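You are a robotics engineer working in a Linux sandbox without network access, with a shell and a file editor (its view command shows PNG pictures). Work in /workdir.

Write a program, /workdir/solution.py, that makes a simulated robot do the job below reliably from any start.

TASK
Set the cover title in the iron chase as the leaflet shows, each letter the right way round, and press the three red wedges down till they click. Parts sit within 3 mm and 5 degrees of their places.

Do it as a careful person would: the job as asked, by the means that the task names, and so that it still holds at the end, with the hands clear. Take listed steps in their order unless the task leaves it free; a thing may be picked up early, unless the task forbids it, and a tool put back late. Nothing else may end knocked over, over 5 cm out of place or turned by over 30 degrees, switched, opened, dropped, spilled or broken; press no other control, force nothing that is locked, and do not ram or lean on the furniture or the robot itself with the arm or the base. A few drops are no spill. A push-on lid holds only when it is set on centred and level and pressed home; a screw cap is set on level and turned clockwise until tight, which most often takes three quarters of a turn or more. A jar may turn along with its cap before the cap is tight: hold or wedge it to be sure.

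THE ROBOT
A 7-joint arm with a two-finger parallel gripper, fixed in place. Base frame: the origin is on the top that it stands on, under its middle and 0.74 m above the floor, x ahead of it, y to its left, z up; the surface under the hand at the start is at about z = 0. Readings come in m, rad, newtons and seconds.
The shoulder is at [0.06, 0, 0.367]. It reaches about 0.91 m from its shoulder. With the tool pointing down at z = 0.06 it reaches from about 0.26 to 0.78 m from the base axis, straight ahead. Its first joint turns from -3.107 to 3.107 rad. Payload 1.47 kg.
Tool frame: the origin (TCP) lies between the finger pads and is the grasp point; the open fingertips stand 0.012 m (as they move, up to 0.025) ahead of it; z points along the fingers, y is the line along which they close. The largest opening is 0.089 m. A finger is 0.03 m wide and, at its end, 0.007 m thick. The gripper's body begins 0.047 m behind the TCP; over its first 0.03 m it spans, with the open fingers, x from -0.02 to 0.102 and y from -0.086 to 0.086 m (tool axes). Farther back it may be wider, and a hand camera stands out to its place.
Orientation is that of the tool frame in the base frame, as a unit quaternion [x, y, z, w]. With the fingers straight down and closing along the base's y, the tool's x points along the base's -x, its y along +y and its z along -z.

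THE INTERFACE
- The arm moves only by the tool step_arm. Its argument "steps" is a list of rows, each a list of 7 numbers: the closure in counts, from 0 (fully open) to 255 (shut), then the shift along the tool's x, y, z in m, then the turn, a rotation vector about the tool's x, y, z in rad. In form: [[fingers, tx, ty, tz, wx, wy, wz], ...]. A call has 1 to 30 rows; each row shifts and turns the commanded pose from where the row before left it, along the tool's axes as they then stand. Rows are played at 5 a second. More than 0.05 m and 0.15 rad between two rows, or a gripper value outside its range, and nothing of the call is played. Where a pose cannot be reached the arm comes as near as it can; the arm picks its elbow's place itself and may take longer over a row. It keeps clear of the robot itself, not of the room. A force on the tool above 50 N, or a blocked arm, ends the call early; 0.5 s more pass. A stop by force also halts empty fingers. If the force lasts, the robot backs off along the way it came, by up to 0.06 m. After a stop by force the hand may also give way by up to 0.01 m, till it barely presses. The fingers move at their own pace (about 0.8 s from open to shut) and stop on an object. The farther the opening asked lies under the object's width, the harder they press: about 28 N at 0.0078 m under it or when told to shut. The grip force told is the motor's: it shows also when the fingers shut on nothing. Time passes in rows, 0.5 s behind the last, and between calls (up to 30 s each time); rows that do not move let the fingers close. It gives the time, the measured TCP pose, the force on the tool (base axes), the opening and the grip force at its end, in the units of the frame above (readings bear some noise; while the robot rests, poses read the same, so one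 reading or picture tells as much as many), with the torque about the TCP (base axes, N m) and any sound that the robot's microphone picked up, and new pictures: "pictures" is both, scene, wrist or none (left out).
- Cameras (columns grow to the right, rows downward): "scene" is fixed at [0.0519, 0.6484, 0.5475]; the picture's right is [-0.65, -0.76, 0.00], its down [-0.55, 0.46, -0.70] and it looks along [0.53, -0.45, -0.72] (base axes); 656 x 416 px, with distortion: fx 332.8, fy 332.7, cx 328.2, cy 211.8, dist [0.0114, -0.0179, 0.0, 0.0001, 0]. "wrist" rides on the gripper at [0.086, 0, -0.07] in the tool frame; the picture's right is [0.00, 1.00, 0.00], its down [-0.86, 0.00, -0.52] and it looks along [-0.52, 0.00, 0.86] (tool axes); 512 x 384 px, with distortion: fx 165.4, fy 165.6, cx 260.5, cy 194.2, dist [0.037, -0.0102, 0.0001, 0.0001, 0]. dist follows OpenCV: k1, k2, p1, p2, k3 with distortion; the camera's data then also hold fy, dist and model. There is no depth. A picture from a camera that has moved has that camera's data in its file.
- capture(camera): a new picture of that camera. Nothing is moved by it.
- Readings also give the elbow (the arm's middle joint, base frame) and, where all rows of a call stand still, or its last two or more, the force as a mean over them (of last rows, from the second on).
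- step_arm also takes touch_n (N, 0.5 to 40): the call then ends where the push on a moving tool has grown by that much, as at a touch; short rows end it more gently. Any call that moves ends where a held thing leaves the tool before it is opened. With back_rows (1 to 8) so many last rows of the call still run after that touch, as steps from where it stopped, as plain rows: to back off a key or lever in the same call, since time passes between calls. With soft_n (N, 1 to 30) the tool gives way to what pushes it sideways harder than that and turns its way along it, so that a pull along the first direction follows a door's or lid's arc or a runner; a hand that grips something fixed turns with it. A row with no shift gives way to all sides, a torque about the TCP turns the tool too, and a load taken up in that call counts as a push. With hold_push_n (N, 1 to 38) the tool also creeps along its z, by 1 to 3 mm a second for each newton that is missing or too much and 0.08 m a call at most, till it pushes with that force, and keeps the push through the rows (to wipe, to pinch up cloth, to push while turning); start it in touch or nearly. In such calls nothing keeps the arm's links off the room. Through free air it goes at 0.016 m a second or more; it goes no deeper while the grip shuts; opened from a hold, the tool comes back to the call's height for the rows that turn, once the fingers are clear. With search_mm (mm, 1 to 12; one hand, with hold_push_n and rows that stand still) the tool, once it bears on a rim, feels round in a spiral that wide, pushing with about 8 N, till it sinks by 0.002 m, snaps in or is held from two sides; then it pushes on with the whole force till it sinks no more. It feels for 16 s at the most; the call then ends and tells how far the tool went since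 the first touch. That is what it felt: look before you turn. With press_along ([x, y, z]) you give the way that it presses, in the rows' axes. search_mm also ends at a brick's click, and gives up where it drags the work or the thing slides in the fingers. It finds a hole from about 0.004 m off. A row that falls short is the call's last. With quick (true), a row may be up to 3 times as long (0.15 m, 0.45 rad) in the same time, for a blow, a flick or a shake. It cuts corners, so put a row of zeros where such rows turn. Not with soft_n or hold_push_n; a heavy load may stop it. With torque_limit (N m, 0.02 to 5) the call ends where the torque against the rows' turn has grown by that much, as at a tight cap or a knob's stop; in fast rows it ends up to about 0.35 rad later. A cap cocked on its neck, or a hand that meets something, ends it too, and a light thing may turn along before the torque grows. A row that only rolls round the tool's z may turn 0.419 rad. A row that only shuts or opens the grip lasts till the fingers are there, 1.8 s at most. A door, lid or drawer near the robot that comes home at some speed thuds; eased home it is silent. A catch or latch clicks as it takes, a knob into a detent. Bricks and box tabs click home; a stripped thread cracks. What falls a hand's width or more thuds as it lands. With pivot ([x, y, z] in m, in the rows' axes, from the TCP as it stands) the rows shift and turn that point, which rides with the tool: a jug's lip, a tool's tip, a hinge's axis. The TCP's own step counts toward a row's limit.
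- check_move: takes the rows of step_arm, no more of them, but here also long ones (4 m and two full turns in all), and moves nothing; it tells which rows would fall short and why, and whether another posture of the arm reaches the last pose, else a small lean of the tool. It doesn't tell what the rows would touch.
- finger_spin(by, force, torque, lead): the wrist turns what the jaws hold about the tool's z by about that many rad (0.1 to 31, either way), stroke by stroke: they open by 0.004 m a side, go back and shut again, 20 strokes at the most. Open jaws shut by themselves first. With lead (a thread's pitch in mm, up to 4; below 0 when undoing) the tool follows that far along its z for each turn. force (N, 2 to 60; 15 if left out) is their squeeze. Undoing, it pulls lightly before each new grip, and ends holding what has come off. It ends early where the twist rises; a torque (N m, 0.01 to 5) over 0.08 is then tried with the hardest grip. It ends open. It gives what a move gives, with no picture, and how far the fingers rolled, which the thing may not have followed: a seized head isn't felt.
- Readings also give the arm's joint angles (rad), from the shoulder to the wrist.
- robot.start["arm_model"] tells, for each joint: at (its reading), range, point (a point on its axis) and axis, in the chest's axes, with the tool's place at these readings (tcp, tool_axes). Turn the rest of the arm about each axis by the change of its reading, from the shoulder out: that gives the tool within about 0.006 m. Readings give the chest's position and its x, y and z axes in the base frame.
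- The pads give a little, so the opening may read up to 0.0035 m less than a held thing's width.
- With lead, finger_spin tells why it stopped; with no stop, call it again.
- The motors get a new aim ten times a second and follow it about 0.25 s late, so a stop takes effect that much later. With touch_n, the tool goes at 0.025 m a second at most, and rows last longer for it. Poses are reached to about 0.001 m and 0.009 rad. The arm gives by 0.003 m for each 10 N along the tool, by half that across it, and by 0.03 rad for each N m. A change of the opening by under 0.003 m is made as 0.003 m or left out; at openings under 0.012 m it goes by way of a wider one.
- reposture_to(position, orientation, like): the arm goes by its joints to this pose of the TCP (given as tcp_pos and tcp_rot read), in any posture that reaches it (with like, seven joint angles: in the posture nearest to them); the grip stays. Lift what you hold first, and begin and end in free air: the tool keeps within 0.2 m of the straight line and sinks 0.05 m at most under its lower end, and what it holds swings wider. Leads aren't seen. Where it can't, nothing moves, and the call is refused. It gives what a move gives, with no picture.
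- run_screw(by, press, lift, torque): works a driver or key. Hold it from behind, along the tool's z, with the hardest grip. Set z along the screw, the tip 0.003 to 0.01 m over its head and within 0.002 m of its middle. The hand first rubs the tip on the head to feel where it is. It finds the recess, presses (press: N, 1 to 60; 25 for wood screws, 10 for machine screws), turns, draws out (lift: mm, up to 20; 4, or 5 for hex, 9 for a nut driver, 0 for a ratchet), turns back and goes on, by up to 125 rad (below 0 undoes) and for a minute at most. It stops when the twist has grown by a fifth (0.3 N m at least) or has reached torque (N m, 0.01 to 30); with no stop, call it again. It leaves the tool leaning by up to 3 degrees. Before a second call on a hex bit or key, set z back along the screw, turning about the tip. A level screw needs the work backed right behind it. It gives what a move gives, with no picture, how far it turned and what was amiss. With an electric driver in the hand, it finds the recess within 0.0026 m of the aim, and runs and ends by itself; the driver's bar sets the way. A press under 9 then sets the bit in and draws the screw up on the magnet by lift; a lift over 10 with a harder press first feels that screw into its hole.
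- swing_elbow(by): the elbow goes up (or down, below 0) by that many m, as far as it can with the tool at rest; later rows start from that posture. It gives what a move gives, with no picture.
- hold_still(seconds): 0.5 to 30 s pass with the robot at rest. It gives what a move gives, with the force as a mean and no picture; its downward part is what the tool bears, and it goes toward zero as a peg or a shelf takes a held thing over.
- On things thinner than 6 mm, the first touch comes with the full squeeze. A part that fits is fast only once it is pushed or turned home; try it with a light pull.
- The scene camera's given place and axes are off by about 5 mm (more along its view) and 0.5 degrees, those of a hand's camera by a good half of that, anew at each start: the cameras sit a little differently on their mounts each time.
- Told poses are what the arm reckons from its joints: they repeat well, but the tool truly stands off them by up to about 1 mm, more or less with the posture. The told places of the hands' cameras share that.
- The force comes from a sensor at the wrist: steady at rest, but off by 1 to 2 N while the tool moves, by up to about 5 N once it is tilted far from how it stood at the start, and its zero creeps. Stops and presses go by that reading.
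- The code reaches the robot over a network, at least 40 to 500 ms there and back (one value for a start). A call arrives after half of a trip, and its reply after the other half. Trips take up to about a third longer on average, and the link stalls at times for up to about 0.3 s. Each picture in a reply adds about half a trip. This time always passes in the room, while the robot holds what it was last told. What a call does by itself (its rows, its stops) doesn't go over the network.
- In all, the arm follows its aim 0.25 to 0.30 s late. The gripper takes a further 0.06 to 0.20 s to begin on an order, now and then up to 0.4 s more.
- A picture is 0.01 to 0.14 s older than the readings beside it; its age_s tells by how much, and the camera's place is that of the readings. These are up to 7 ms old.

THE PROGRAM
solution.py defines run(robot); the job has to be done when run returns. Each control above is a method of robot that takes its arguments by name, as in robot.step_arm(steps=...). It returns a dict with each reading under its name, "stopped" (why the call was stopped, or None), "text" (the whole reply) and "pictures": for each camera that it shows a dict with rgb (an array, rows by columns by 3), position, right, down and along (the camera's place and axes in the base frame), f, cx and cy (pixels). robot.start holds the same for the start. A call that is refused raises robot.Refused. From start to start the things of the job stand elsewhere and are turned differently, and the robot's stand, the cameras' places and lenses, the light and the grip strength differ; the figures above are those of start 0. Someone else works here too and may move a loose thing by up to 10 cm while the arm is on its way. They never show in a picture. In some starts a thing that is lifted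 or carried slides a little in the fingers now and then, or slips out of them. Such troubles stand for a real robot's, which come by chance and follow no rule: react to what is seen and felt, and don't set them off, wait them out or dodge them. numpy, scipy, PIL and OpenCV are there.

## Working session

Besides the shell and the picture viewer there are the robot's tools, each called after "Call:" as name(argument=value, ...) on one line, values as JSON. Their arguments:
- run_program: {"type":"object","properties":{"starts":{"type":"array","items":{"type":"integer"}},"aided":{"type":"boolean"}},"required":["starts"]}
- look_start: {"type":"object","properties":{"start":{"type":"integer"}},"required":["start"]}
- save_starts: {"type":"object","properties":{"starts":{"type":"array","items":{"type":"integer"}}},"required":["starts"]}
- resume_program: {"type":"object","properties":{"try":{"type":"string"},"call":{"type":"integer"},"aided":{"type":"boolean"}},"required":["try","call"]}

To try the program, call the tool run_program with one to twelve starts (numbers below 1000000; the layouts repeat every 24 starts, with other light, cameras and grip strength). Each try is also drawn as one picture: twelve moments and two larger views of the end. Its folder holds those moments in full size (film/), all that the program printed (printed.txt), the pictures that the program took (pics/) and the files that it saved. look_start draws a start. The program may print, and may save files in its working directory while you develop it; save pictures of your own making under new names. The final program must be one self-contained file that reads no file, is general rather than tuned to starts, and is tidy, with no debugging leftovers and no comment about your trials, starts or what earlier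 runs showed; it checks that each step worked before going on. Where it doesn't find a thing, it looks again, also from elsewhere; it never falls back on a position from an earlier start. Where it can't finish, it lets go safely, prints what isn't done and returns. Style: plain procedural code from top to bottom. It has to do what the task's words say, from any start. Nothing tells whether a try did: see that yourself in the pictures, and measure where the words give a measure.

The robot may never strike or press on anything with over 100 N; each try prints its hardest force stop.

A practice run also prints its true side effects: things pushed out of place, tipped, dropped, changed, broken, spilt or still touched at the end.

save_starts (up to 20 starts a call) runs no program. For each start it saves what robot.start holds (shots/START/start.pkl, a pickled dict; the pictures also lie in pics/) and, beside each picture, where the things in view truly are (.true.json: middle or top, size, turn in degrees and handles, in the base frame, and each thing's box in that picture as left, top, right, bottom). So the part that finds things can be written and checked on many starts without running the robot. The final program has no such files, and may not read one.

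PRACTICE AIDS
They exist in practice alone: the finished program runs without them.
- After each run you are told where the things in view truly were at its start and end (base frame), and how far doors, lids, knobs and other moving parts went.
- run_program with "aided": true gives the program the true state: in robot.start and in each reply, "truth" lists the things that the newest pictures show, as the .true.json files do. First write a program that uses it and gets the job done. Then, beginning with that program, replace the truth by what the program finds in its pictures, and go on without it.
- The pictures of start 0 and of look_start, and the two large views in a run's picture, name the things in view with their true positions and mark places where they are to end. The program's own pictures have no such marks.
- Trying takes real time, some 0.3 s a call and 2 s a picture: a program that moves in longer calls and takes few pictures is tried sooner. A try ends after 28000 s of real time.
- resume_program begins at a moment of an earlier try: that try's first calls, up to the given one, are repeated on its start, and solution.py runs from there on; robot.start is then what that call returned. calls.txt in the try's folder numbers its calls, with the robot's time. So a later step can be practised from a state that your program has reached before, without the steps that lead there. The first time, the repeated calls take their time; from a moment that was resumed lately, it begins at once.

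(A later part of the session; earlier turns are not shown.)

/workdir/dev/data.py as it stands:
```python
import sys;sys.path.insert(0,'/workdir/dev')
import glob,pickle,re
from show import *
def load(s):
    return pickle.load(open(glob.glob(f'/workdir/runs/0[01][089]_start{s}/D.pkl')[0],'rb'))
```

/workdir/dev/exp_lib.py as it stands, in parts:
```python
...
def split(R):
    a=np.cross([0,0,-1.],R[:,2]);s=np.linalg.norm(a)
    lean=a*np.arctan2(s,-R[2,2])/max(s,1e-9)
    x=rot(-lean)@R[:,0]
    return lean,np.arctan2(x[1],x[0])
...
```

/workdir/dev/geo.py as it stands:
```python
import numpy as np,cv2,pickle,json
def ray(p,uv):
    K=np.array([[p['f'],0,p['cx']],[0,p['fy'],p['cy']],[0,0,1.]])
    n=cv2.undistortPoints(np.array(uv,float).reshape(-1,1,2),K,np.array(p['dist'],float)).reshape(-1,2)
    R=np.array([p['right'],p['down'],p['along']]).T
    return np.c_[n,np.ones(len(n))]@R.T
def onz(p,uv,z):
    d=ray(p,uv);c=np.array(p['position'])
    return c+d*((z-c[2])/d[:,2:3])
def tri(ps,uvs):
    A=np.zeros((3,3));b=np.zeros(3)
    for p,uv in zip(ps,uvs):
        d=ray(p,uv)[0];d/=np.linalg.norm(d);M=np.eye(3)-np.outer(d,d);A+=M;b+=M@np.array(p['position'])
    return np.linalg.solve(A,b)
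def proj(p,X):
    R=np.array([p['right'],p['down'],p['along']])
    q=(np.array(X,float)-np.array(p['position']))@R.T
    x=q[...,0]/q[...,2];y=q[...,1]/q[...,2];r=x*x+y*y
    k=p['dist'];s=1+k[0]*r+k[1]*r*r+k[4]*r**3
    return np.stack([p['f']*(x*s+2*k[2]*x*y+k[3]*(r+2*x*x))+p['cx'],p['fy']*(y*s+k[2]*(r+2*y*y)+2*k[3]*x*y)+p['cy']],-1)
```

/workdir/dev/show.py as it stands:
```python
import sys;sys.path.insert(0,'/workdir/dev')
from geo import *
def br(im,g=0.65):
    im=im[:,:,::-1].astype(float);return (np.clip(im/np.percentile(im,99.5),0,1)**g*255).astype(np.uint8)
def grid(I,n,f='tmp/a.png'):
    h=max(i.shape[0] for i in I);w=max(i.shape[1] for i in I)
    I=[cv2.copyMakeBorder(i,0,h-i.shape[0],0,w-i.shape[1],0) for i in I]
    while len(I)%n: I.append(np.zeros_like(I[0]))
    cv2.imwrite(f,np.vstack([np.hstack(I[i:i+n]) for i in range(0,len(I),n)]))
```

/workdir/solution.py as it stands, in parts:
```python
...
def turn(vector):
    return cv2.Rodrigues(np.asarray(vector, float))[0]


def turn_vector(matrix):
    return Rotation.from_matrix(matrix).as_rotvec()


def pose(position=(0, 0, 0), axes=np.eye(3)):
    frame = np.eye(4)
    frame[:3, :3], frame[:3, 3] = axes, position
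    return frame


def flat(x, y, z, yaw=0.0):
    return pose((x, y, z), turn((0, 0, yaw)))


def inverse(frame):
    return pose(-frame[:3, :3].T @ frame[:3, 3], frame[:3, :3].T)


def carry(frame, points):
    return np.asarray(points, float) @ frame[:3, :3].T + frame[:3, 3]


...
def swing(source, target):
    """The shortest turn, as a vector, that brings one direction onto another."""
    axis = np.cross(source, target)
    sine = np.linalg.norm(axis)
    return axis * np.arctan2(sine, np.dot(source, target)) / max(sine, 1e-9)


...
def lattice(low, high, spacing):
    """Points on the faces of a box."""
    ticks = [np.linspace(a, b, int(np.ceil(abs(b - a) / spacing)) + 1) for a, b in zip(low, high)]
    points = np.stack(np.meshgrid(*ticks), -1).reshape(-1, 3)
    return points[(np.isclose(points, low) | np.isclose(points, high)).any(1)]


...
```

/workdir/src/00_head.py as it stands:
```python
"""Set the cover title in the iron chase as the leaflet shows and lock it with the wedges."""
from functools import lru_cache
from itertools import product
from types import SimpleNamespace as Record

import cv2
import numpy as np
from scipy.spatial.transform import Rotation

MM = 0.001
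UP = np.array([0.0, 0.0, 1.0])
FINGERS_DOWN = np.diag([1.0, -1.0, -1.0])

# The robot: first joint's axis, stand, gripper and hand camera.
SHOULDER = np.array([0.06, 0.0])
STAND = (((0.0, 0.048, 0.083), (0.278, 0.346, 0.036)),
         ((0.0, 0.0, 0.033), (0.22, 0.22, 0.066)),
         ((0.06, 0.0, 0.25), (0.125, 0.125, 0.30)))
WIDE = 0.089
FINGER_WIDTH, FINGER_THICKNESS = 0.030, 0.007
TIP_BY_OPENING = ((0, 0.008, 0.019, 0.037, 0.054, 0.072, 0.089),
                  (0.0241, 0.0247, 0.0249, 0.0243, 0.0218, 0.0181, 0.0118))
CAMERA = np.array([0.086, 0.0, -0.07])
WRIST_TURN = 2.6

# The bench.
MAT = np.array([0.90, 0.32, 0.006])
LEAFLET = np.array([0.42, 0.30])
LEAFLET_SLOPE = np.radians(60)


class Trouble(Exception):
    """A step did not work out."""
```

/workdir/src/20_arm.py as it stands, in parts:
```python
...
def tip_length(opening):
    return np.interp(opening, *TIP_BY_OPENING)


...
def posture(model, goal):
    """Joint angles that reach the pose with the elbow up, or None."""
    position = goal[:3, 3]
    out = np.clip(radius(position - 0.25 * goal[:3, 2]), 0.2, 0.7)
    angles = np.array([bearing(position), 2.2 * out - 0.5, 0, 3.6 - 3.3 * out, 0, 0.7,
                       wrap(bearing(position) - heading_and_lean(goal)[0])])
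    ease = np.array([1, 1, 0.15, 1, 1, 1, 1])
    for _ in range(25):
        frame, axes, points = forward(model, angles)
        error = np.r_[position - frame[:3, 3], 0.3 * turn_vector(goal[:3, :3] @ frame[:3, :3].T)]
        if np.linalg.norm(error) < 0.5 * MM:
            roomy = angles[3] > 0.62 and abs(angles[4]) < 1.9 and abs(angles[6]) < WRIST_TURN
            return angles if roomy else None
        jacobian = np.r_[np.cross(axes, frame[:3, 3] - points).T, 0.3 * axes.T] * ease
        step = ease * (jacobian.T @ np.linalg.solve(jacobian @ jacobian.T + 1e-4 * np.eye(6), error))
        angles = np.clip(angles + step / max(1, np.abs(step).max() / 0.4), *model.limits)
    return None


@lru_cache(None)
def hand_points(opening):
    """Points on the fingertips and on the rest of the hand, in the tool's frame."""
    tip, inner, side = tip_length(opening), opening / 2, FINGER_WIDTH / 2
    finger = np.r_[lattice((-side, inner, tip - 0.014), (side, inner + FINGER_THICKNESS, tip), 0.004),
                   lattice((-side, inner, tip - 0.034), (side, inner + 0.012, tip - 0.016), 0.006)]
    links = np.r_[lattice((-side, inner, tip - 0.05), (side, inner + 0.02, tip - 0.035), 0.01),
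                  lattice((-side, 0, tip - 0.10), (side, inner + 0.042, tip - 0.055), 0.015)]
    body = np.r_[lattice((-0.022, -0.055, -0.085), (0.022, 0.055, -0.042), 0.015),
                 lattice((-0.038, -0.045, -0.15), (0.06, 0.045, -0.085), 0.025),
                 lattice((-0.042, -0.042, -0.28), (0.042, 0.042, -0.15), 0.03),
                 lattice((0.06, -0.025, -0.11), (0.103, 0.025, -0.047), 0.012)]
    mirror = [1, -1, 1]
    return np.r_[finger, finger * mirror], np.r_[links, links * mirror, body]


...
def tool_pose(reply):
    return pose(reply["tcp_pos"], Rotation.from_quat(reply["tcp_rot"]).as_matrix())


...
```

View /workdir/tmp/a.png

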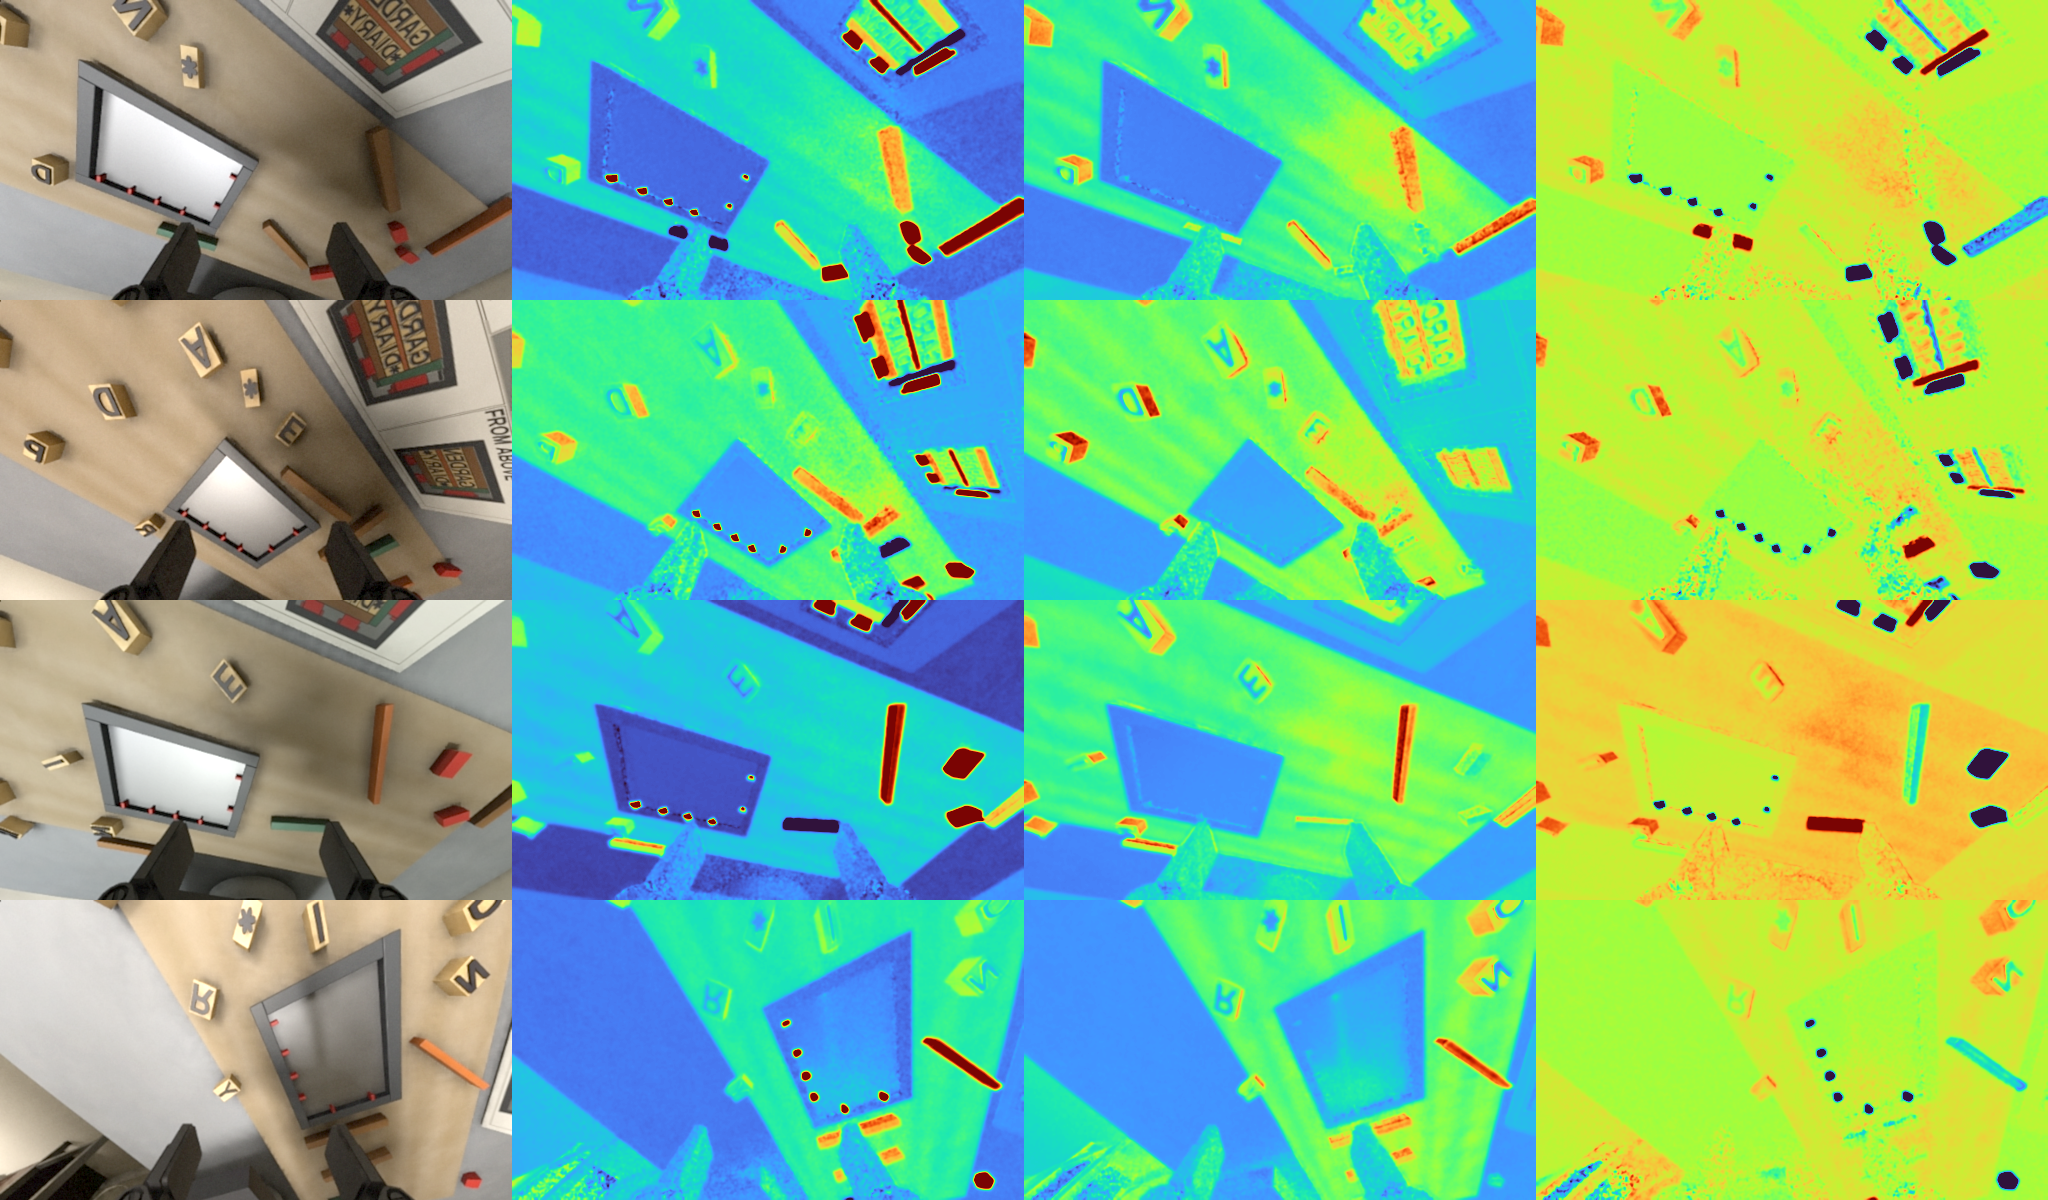

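```bash
cd /workdir && cat >> dev/data.py <<'E'
def truths(D):
    T=[]
    for r in [D['start']]+D['survey']+D['chase']+D['close']:
        for t in r.get('truth',[]):
            if not any(u['name']==t['name'] and np.linalg.norm(np.subtract(u['centre'],t['centre']))<0.008 for u in T): T.append(t)
    return T
E
python -c "
import sys;sys.path.insert(0,'dev')
from data import *
sz={}
for s in range(24,48):
    D=load(s);T=truths(D)
    for t in T: sz.setdefault(t['name'],set()).add(tuple(t['size']))
    print(s,len(T),' | '.join(f\"{t['name'].replace('letter ','').replace(' block','')} {t['tilt']} {int(t['foot_top_z'][0]*1000)}-{int(t['foot_top_z'][1]*1000)}\" for t in T if t['tilt'] or t['foot_top_z'][0]!=0.006))
print(sz)
"
```

```text
24 16 n 16 0-31 | d 13 0-31
25 16 y 90 0-22
26 16 long bar 5 0-29
27 16 e 14 0-31
28 16 r 18 0-32 | g 16 0-32 | flower 90 0-14 | a 17 0-33 | long bar 5 0-29
29 16 flower 90 0-14
30 16 
31 16 
32 16 
33 16 a 90 0-23
34 16 
35 16 g 22 0-34 | flower 17 0-31
36 17 a 14 0-31
37 16 r 90 0-22 | d 13 0-31
38 16 d 13 0-31
39 17 g 90 0-23 | r 14 0-31 | d 16 0-32 | long bar 90 0-15 | long bar 0 0-18 | r 0 0-23
40 16 y 0 0-23 | flower 90 0-14
41 16 a 18 0-34 | i 90 0-12 | flower 20 0-33 | long bar 90 0-15
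42 16 r 90 0-22 | g 13 0-31
43 16 d 16 0-32
44 16 a 13 0-31 | d 0 0-23
45 16 r 26 0-30 | long bar 6 0-28
46 16 y 20 0-33 | i 90 0-12
47 17 i 17 0-31 | long bar 5 0-29
{'iron chase': {(0.194, 0.147, 0.015)}, 'letter n block': {(0.02, 0.03, 0.023)}, 'letter e block': {(0.02, 0.03, 0.023)}, 'letter d block': {(0.021, 0.03, 0.023)}, 'letter r block': {(0.022, 0.03, 0.023)}, 'letter a block': {(0.023, 0.03, 0.023)}, 'letter g block': {(0.022, 0.03, 0.023)}, 'flower block': {(0.014, 0.03, 0.023)}, 'letter y block': {(0.022, 0.03, 0.023)}, 'letter i block': {(0.012, 0.03, 0.023)}, 'long bar': {(0.129, 0.015, 0.018)}}
```

```bash
cd /workdir && python -c "
import sys;sys.path.insert(0,'dev')
from data import *
for f in ('runs/005_start8/L.pkl','runs/007_start8/L.pkl'):
    L=pickle.load(open(f,'rb'));print(type(L),len(L))
    for i,r in enumerate(L):
        r=r[1] if isinstance(r,tuple) else r
        print(i,r.get('tcp_pos'),r.get('opening'),list(r.get('pictures',{})),end='; ')
"
```

```text
<class 'list'> 22
0 [0.3509, 0.29, 0.0603] 0.0888 ['wrist']; 1 [0.2998, 0.3403, 0.0607] 0.0888 ['wrist']; 2 [0.2998, 0.2401, 0.0603] 0.0888 ['wrist']; 3 [0.3005, 0.2901, 0.0605] 0.0888 ['wrist']; 4 [0.2997, 0.2905, 0.0604] 0.072 ['wrist']; 5 [0.2999, 0.2894, 0.0596] 0.054 ['wrist']; 6 [0.3001, 0.2897, 0.0599] 0.0368 ['wrist']; 7 [0.3002, 0.2902, 0.0599] 0.0188 ['wrist']; 8 [0.2999, 0.29, 0.0599] 0.008 ['wrist']; 9 [0.3001, 0.2899, 0.0598] 0.0 ['wrist']; 10 [0.3767, -0.0469, 0.0487] 0.0888 ['wrist']; 11 [0.3585, -0.0176, 0.05] 0.0888 ['wrist']; 12 [0.4949, -0.1087, 0.0493] 0.0888 ['wrist']; 13 [0.4807, -0.0899, 0.0502] 0.0888 ['wrist']; 14 [0.3011, -0.1598, 0.0508] 0.0888 ['wrist']; 15 [0.2916, -0.1479, 0.0501] 0.0888 ['wrist']; 16 [0.3974, 0.4574, 0.0614] 0.0888 ['wrist']; 17 [0.3391, 0.5177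, 0.0596] 0.0888 ['wrist']; 18 [0.3104, 0.5695, 0.0597] 0.0888 ['wrist']; 19 [0.2499, 0.6305, 0.0598] 0.0888 ['wrist']; 20 [0.4401, 0.5794, 0.0596] 0.0888 ['wrist']; 21 [0.3893, 0.6297, 0.0601] 0.0888 ['wrist']; <class 'list'> 10
0 [0.2958, -0.0468, 0.0447] 0.0888 ['wrist']; 1 [0.3252, -0.0333, 0.0451] 0.018 ['wrist']; 2 [0.3254, -0.0337, 0.0899] 0.018 ['wrist']; 3 [0.2495, 0.27, 0.0898] 0.018 ['wrist']; 4 [0.2497, 0.2696, 0.062] 0.018 ['wrist']; 5 [0.2504, 0.2689, 0.0496] 0.018 ['wrist']; 6 [0.2499, 0.2702, 0.0699] 0.03 ['wrist']; 7 [0.25, 0.2696, 0.0593] 0.0 ['wrist']; 8 [0.2996, 0.2896, 0.0598] 0.0 ['wrist']; 9 [0.2993, 0.2891, 0.0698] 0.0 ['wrist']; 
```

```bash
cd /workdir && python -c "
import sys;sys.path.insert(0,'dev')
from data import *
L=pickle.load(open('runs/005_start8/L.pkl','rb'));M=pickle.load(open('runs/007_start8/L.pkl','rb'))
I=[cv2.resize(br(r['pictures']['wrist']['rgb'][:320]),None,fx=1.3,fy=1.3,interpolation=cv2.INTER_CUBIC) for r in [L[0],L[10],L[11],L[12],L[13],L[15],M[0],M[3],M[8]]]
grid(I,3)
"
```

```text
(no output)
```

View /workdir/tmp/a.png

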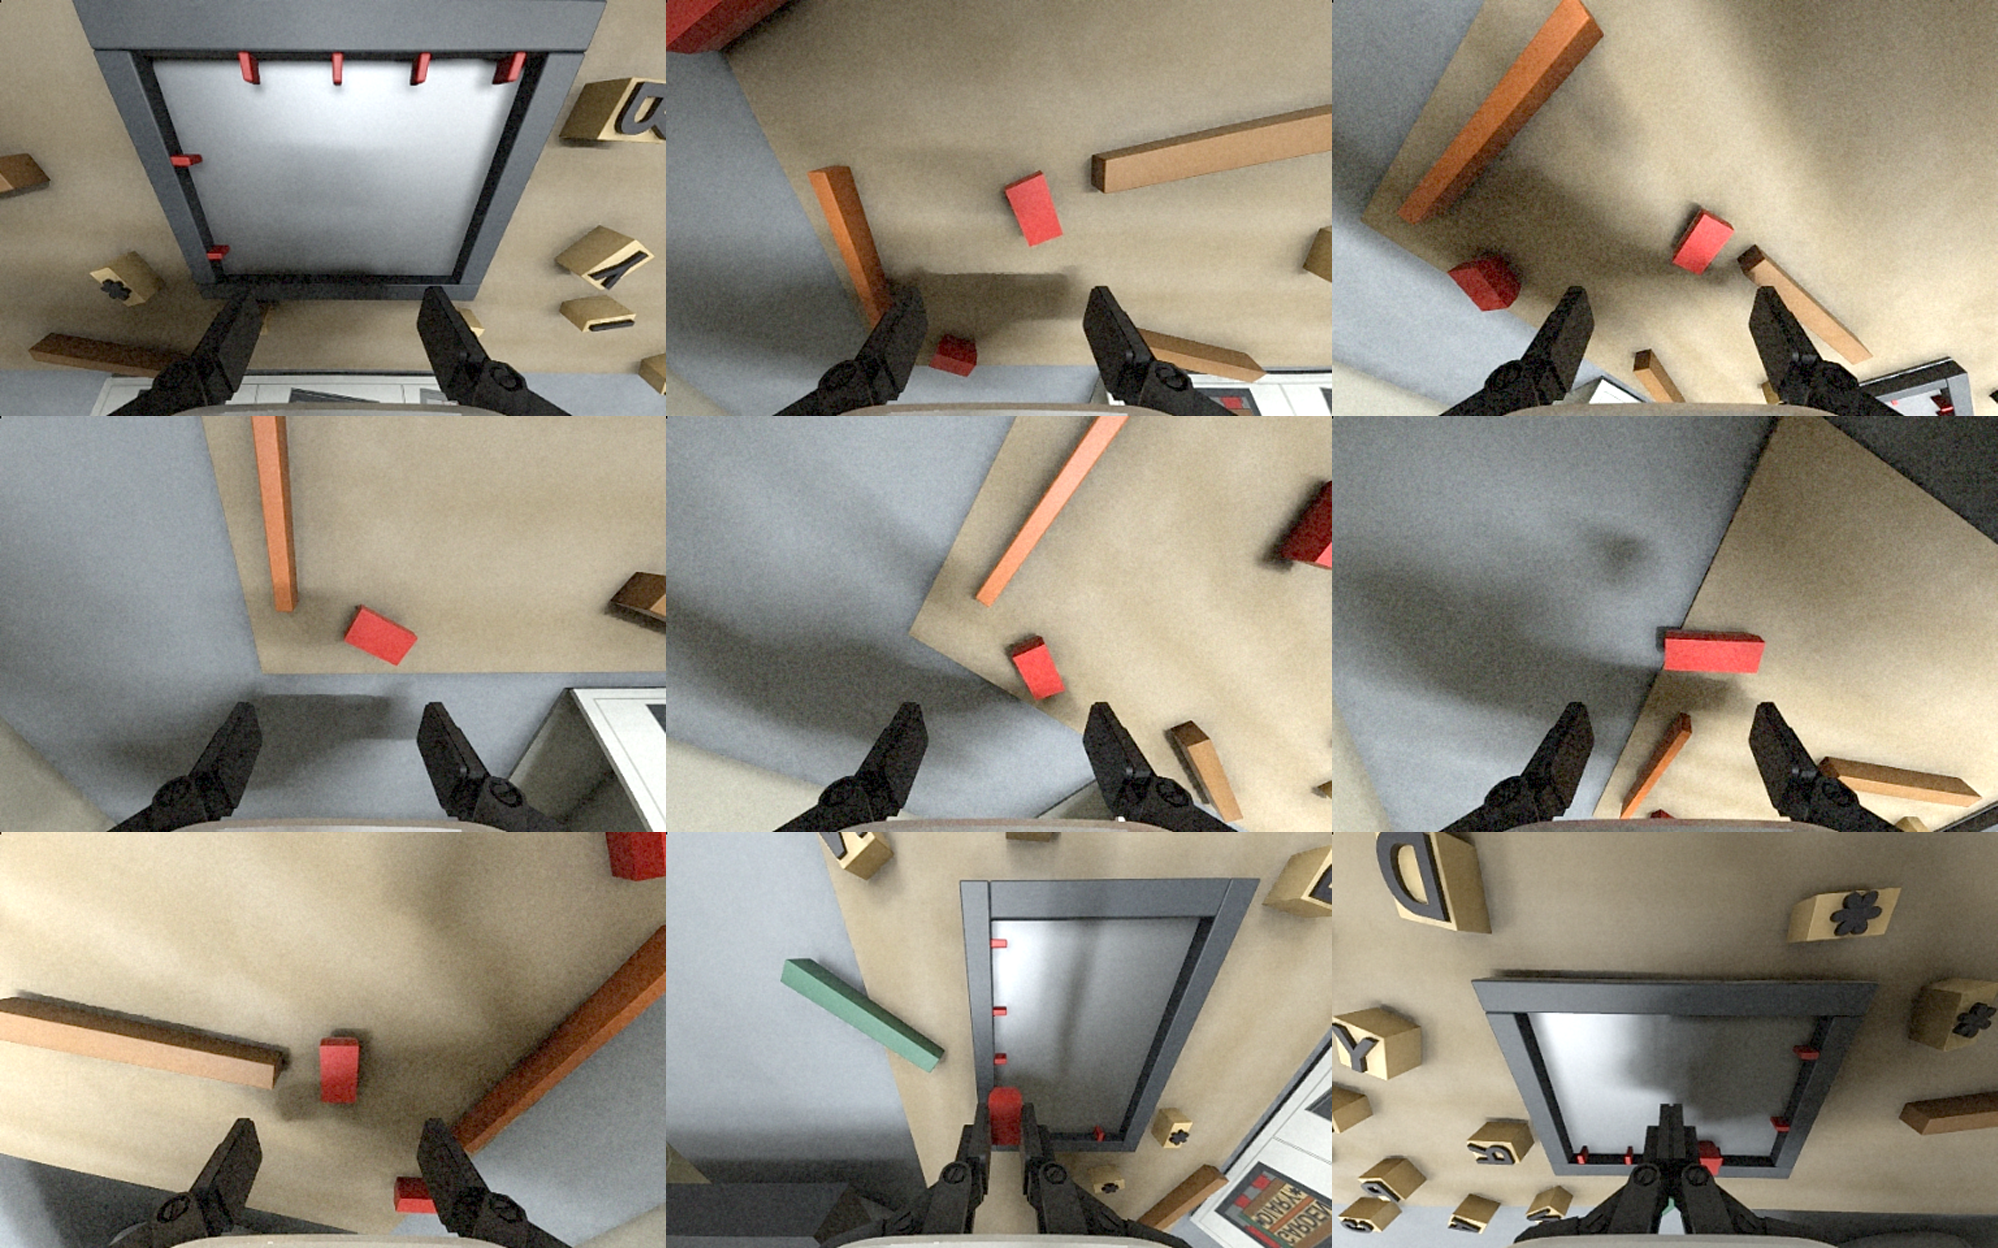

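```bash
cd /workdir
cat > src/30_sight.py <<'E'


# ---------------------------------------------------------------- pictures

def blurred(image, sigma):
    return cv2.GaussianBlur(image, (0, 0), sigma)


def slope(image):
    """The gradient, as a complex number for each pixel."""
    return (cv2.Scharr(image, -1, 1, 0) + 1j * cv2.Scharr(image, -1, 0, 1)) / 32


def view_of(job, reply, camera="wrist"):
    """A picture without distortion, with its edges and with the hand masked out."""
    picture = reply["pictures"][camera]
    lens = np.array([[picture["f"], 0, picture["cx"]], [0, picture["fy"], picture["cy"]], [0, 0, 1.0]])
    height, width = picture["rgb"].shape[:2]
    maps = cv2.initUndistortRectifyMap(lens, np.array(picture["dist"]), None, lens, (width, height), cv2.CV_32FC1)
    rgb = cv2.remap(np.float32(picture["rgb"]), *maps, cv2.INTER_CUBIC, borderMode=cv2.BORDER_REPLICATE)
    rgb = blurred(np.maximum(rgb, 0), 0.6)
    axes = np.array([picture["right"], picture["down"], picture["along"]]).T
    view = Record(lens=lens, rgb=rgb, told=pose(picture["position"], Rotation.from_matrix(axes).as_matrix()),
                  mount=job.mount if camera == "wrist" else np.eye(4))
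    free = np.uint8((maps[0] > 2) & (maps[0] < width - 3) & (maps[1] > 2) & (maps[1] < height - 3))
    if camera == "wrist":
        free[HAND_ROW:] = 0
        for low, high in finger_boxes(job.reply["opening"]):
            for side in (1, -1):
                corners = pixels(view, carry(job.tool, lattice(low, high, 1) * [1, side, 1]))
                hull = cv2.convexHull(np.int32(np.c_[corners.real, corners.imag]))
                cv2.fillConvexPoly(free, hull, 0)
    view.free = np.float32(cv2.erode(free, np.ones((7, 7))))
    red, green, blue = cv2.split(rgb)
    light = (red + green + blue) / 3
    floor = 0.8 + 0.022 * blurred(light, 2)
    edges = sum(slope(tone) ** 2 for tone in (light, 1.4 * (red - green), 1.2 * (green - blue)))
    view.edges = np.complex64(edges / (np.abs(edges) + np.sqrt(np.abs(edges)) * floor + floor ** 2))
    view.wood = (red + green) / 2 - blue + 0.25 * light
    ink = slope(view.wood)
    view.ink = np.complex64(ink / (np.abs(ink) + 1.5 * floor))
    return view


def eye_of(view):
    return view.told @ view.mount


def pixels(view, points):
    """Where points show, as column + 1j * row."""
    rays = carry(inverse(eye_of(view)), points) @ view.lens.T
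    return (rays[..., 0] + 1j * rays[..., 1]) / np.maximum(rays[..., 2], 1e-3)


def sample(image, places):
    """The image's values at those places; zero outside it."""
    if np.iscomplexobj(image):
        return sample(image.view(np.float32).reshape(*image.shape, 2), places).view(np.complex64)[..., 0]
    rows = places.reshape(-1, places.shape[-1])
    values = cv2.remap(image, np.float32(rows.real), np.float32(rows.imag), cv2.INTER_LINEAR)
    return values.reshape(places.shape + image.shape[2:])


def hidden(points, eye, boxes):
    """Which points lie behind one of the boxes."""
    behind = np.zeros(len(points), bool)
    for frame, size in boxes:
        start = carry(inverse(frame), points)
        way = carry(inverse(frame), eye) - start + 1e-9
        half = np.asarray(size) / 2 - 0.5 * MM
        near, far = np.sort([(-half - start) / way, (half - start) / way], axis=0)
        behind |= (far.min(1) > np.maximum(near.max(1), 0)) & (near.max(1) < 1)
    return behind


def trace(view, form, frame):
    """The form's edge points: where they are, where they show, their normals there and which face the eye."""
    points = carry(frame, form.points)
    places = pixels(view, points)
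    tangents = pixels(view, points + MM * form.along @ frame[:3, :3].T) - places
    normals = 1j * tangents / (np.abs(tangents) + 1e-9)
    sight = carry(inverse(frame), eye_of(view)[:3, 3]) - form.points
    sight /= np.linalg.norm(sight, axis=1, keepdims=True)
    facing = (form.faces * sight).sum(-1)
    shown = np.where(form.inked, (facing[0] > 0.25) & (facing[1] > 0), facing.max(0) > 0.05)
    return points, places, normals, shown * np.minimum(np.abs(tangents), 1.5)


def response(view, inked, places, normals):
    """How much of an edge with those normals the picture has at the places, from -1 to 1."""
    normals = normals.conj()[:, None]
    return np.where(inked[:, None], sample(view.ink, places) * normals, sample(view.edges, places) * normals ** 2).real


def fit(views, form, frame, prior, boxes=(), spreads=(2.0, 1.2, 0.7, 0.5), mount=None):
    """Move the frame till the form's edges lie on the pictures' edges.

    prior(frame) gives the change that would suit what is known beforehand, and its weights.
    With a mount, the camera's place on the hand is corrected as well."""
    offsets = np.linspace(-3, 3, 25)
    for spread in spreads:
        slopes, profiles, weights, widths = [], [], [], []
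        for view in views:
            points, places, normals, shown = trace(view, form, frame)
            eye = eye_of(view)
            shown = shown * sample(view.free, places) * ~hidden(points, eye[:3, 3], boxes)
            keep = shown > 0.05
            if not keep.any():
                continue
            points, places, normals = points[keep], places[keep], normals[keep]
            drift = ((pixels(view, points + MM * np.eye(3)[:, None]) - places) * normals.conj()).real.T / MM
            width = np.maximum(spread * MM * np.linalg.norm(drift, axis=1), 0.8)
            on_mount = -np.c_[drift @ eye[:3, :3], np.cross(points - eye[:3, 3], drift) @ eye[:3, :3]]
            slopes.append(np.c_[drift, np.cross(points - frame[:3, 3], drift), on_mount] / width[:, None])
            across = places[:, None] + (normals * width)[:, None] * offsets
            profiles.append(np.maximum(response(view, form.inked[keep], across, normals), 0) ** 3)
            weights.append(np.minimum(shown[keep], 1))
        if not slopes:
            break
        count = 6 if mount is None else 12
        slopes, profiles, weights = np.concatenate(slopes)[:, :count], np.concatenate(profiles), np.concatenate(weights)
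        wish, firmness = prior(frame)
        if mount is not None:
            wish = np.r_[wish, -mount[:3, 3], -turn_vector(mount[:3, :3])]
            firmness = np.r_[firmness, np.repeat([0.003, 0.006], 3) ** -2.0]
        change = np.zeros(count)
        for _ in range(5):
            chance = profiles * np.exp(-0.5 * (offsets - (slopes @ change)[:, None]) ** 2)
            total = chance.sum(1) + 1e-9
            weighted = slopes.T * weights * total / (total + 0.3)
            change = np.linalg.solve(weighted @ slopes + np.diag(firmness),
                                     weighted @ (chance @ offsets / total) + firmness * wish)
        frame = pose(frame[:3, 3] + change[:3], turn(change[3:6]) @ frame[:3, :3])
        if mount is not None:
            mount[:] = mount @ pose(change[6:9], turn(change[9:]))
    return frame
E
python - <<'E'
import re
s=open('/workdir/src/20_arm.py').read()
old=s[s.index('@lru_cache(None)\ndef hand_points'):s.index('    body = np.r_[lattice((-0.022')]
new='''def finger_boxes(opening):
    """One finger from its tip to its root, as boxes in the tool's frame."""
    tip, inner, side = tip_length(opening), opening / 2, FINGER_WIDTH / 2
    return (((-side, inner, tip - 0.014), (side, inner + FINGER_THICKNESS, tip)),
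            ((-side, inner, tip - 0.034), (side, inner + 0.012, tip - 0.016)),
            ((-side, inner, tip - 0.05), (side, inner + 0.02, tip - 0.035)),
            ((-side, min(inner, 0.025), tip - 0.10), (side, inner + 0.042, tip - 0.055)))


@lru_cache(None)
def hand_points(opening):
    """Points on the fingertips and on the rest of the hand, in the tool's frame."""
    pieces = [lattice(*box, spacing) for box, spacing in zip(finger_boxes(opening), (0.004, 0.006, 0.01, 0.015))]
    finger, links = np.concatenate(pieces[:2]), np.concatenate(pieces[2:])
'''
s=s.replace(old,new);open('/workdir/src/20_arm.py','w').write(s)
s=open('/workdir/src/00_head.py').read()
s=s.replace("WRIST_TURN = 2.6","HAND_ROW = 305\nWRIST_TURN = 2.6");open('/workdir/src/00_head.py','w').write(s)
E
cat > dev/build.py <<'E'
import glob,sys
def source(): return ''.join(open(f).read() for f in sorted(glob.glob('/workdir/src/*.py')))
if __name__=='__main__':
    s=source()
    for extra in sys.argv[1:]: s+='\n\n'+open(f'/workdir/dev/{extra}.py').read()
    compile(s,'solution.py','exec');open('/workdir/solution.py','w').write(s);print(len(s.splitlines()),'lines')
E
cat > dev/env.py <<'E'
import sys;sys.path.insert(0,'/workdir/dev')
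import data,build,glob,pickle,time
from show import br,grid
from data import load,truths
for _f in sorted(glob.glob('/workdir/src/*.py')): exec(compile(open(_f).read(),_f,'exec'))
np.set_printoptions(precision=2,suppress=True,linewidth=160)
def V(job,r):
    job.reply=r;job.tool=tool_pose(r);return view_of(job,r)
def tframe(t): return flat(*t['centre'],np.radians(t['yaw']))
def draw(view,items,scale=2,crop=None):
    im=cv2.resize(br(view.rgb),None,fx=scale,fy=scale,interpolation=cv2.INTER_CUBIC)
    for form,frame,*rest in items:
        P,pl,n,sh=trace(view,form,frame)
        for p in pl[sh>0.05]:
            q=(p+0.5+0.5j)*scale-0.5-0.5j
            if 0<=q.real<im.shape[1] and 0<=q.imag<im.shape[0]: cv2.circle(im,(int(q.real*8),int(q.imag*8)),6,(255,0,255),-1,cv2.LINE_AA,3)
        if rest:
            q=pixels(view,frame[:3,3])*scale
            if abs(q)<5000: cv2.putText(im,rest[0],(int(q.real)+15,int(q.imag)-15),0,0.55,(255,0,0),2)
    if crop is not None:
        c,h=crop;q=pixels(view,np.array(c))*scale
        return cv2.getRectSubPix(im,(h,h),(float(q.real),float(q.imag)))
    return im[:int(310*scale)]
E
cat > src/25_shapes.py <<'E'


# ---------------------------------------------------------------- shapes

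def stretch(start, end, faces, spacing, inked=False):
    """Points along an edge, each with the edge's direction and the normals of the faces beside it."""
    start, end = np.asarray(start, float), np.asarray(end, float)
    length = np.linalg.norm(end - start)
    count = int(max(1, round(length / spacing)))
    return [(start + (end - start) * (i + 0.5) / count, (end - start) / length, faces, inked) for i in range(count)]


def solid_edges(corners, spacing):
    hull = ConvexHull(corners)
    edges = []
    for facet, others in enumerate(hull.neighbors):
        for other in others[others > facet]:
            faces = hull.equations[[facet, other], :3]
            if faces[0] @ faces[1] < 0.99:
                ends = hull.points[np.intersect1d(hull.simplices[facet], hull.simplices[other])]
                edges += stretch(*ends, faces, spacing)
    return edges


def corners_of(size):
    return lattice(-np.asarray(size) / 2, np.asarray(size) / 2, 1)


def form_from(edges):
    points, along, faces, inked = map(np.array, zip(*edges))
    return Record(points=points, along=along, faces=faces.transpose(1, 0, 2), inked=inked)
E
sed -i 's/^from scipy.spatial.transform import Rotation/from scipy.spatial import ConvexHull\nfrom scipy.spatial.transform import Rotation/' src/00_head.py
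cat > tmp/cal.py <<'E'
import sys;sys.path.insert(0,'dev')
from env import *
def chase_form(o=(0.194,0.147),i=(0.164,0.117)):
    e=solid_edges(corners_of((*o,0.015)),0.004)
    c=np.array([(-1,-1),(1,-1),(1,1),(-1,1)])*np.array(i)/2
    for a,b in zip(c,np.roll(c,-1,0)):
        e+=stretch((*a,0.0075),(*b,0.0075),(UP,UP),0.004)
        n=np.r_[-(a+b)/np.linalg.norm(a+b),0]
        e+=stretch((*a,-0.0045),(*b,-0.0045),(n,n),0.004)
    return form_from(e)
CH=chase_form()
def level(z):
    def prior(f):
        return np.r_[0,0,z-f[2,3],swing(f[:3,2],UP)],np.array([1e3,1e3,1e10,1e8,1e8,1e1])
    return prior
def calib(D):
    job=Record(mount=np.eye(4))
    ch=[V(job,r) for r in D['chase']];sv=[V(job,r) for r in D['survey']]
    f=tframe(D['start']['truth'][0]);f[2,3]=0.0135
    near=[v for v in sv if np.linalg.norm(v.told[:2,3]-f[:2,3])<0.22]
    f2=fit(ch+near,CH,f,level(0.0135),spreads=(4,3,2,2,1.2,1.2,0.7,0.7,0.5,0.5),mount=job.mount)
    return job,ch,sv,f,f2
if __name__=='__main__':
  for s in range(24,48):
    D=load(s);t=time.time()
    job,ch,sv,f,f2=calib(D)
    each=[fit([v],CH,f2,level(0.0135),spreads=(1.2,0.7,0.5,0.5)) for v in ch]
    print(s,'mount',job.mount[:3,3]*1e3,np.degrees(turn_vector(job.mount[:3,:3])),'err',(f2-f)[:2,3]*1e3,'each',np.array([(e-f2)[:2,3] for e in each]).ravel()*1e3,round(time.time()-t,1))
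    if s==33: grid([draw(v,[(CH,f2)]) for v in ch]+[np.dstack([np.uint8(np.abs(cv2.resize(np.abs(ch[0].edges)*(0.5+0.5*ch[0].free),None,fx=2,fy=2))[:620]*255)]*3)],2)
E
python tmp/cal.py
```

```text
24 mount [ 2.09  0.23 -2.6 ] [0.06 0.09 0.05] err [1.07 0.24] each [-0.37 -0.53  0.42 -0.2   0.21 -0.34] 0.4
25 mount [-1.45  2.55  0.13] [-0.09 -0.07  0.02] err [-0.42  0.05] each [-0.09 -0.08  0.07 -0.04  0.05 -0.09] 0.4
26 mount [-0.93  3.16 -3.9 ] [0.23 0.   0.05] err [ 1.08 -0.9 ] each [-0.09 -0.16  0.13  0.05  0.08 -0.15] 0.3
27 mount [1.13 2.32 2.66] [ 0.05 -0.08  0.03] err [-0.57  0.71] each [-0.03 -0.3  -0.    0.05  0.13  0.08] 0.3
28 mount [1.64 1.41 0.59] [-0.37 -0.03 -0.12] err [ 0.42 -0.66] each [-0.15 -0.39 -0.04  0.21  0.25  0.02] 0.3
29 mount [-1.2   1.52 -2.24] [-0.02 -0.14 -0.09] err [-0.28  0.34] each [ 0.12 -0.26 -0.07 -0.03  0.12  0.27] 0.3
30 mount [-0.82  0.91  2.57] [-0.03  0.01  0.21] err [0.44 0.24] each [-0.13 -0.13  0.26 -0.02  0.18 -0.1 ] 0.3
31 mount [-1.92  1.35 -4.02] [-0.33 -0.32 -0.2 ] err [ 0.09 -0.45] each [-0.02 -0.23 -0.06 -0.    0.21  0.02] 0.3
32 mount [ 1.81  1.47 -6.21] [0.11 0.04 0.52] err [0.23 0.75] each [ 0.28  0.07 -0.2  -0.37 -0.14  0.22] 0.3
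33 mount [0.1  4.28 2.81] [ 0.03  0.07 -0.22] err [0.72 0.47] each [-0.14 -0.06 -0.05  0.04  0.03 -0.18] 0.3
34 mount [-1.27  1.62 -1.1 ] [ 0.12  0.07 -0.02] err [-0.01 -0.14] each [-0.09  0.09  0.2  -0.05 -0.07 -0.22] 0.2
35 mount [-0.35  3.32 -2.34] [0.08 0.28 0.37] err [0.89 1.12] each [-0.2  -0.48  0.12  0.    0.19 -0.26] 0.2
36 mount [-1.18  4.23  0.14] [-0.31  0.11 -0.22] err [ 0.26 -0.  ] each [ 0.11 -0.14  0.05 -0.06 -0.    0.01] 0.2
37 mount [ 3.25  0.15 -3.61] [ 0.08  0.03 -0.21] err [-0.01 -0.44] each [-0.09 -0.18 -0.04  0.05  0.17 -0.  ] 0.3
38 mount [3.78 1.2  3.85] [-0.02 -0.17 -0.21] err [ 0.54 -0.86] each [-0.01  0.05 -0.03  0.03  0.1  -0.01] 0.3
39 mount [2.29 3.31 0.43] [-0.13  0.16  0.03] err [-0.28 -0.49] each [-0.09 -0.35  0.2   0.01  0.14 -0.09] 0.3
40 mount [ 1.72  2.05 -1.03] [ 0.2   0.14 -0.18] err [-0.75  0.14] each [ 0.2  -0.22  0.01  0.02 -0.02  0.08] 0.2
41 mount [-1.12 -1.33  1.68] [-0.09  0.04 -0.07] err [ 0.76 -0.13] each [ 0.07 -0.04 -0.02  0.08 -0.05  0.19] 0.2
42 mount [1.78 0.78 1.24] [-0.15 -0.23 -0.19] err [ 0.43 -0.18] each [ 0.02 -0.07  0.1  -0.28  0.06 -0.09] 0.3
43 mount [-0.75  2.28  3.48] [ 0.04  0.09 -0.06] err [ 0.93 -0.26] each [-0.17  0.12  0.03 -0.   -0.1  -0.1 ] 0.3
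44 mount [ 0.57  1.16 -9.29] [-0.14  0.19  0.06] err [-0.72  0.47] each [-0.2  -0.14 -0.13 -0.15  0.08 -0.12] 0.3
45 mount [ 1.39 -1.39 -2.74] [-0.11 -0.02  0.05] err [0.59 0.96] each [-0.23 -0.12  0.17  0.06  0.12 -0.13] 0.2
46 mount [0.04 1.26 2.38] [-0.03 -0.36 -0.01] err [0.41 0.33] each [-0.07  0.11  0.12  0.09 -0.11 -0.11] 0.3
47 mount [ 5.41 -2.3   2.04] [ 0.01 -0.06  0.45] err [ 0.63 -0.63] each [-0.05 -0.08  0.03  0.14  0.06 -0.05] 0.3
```

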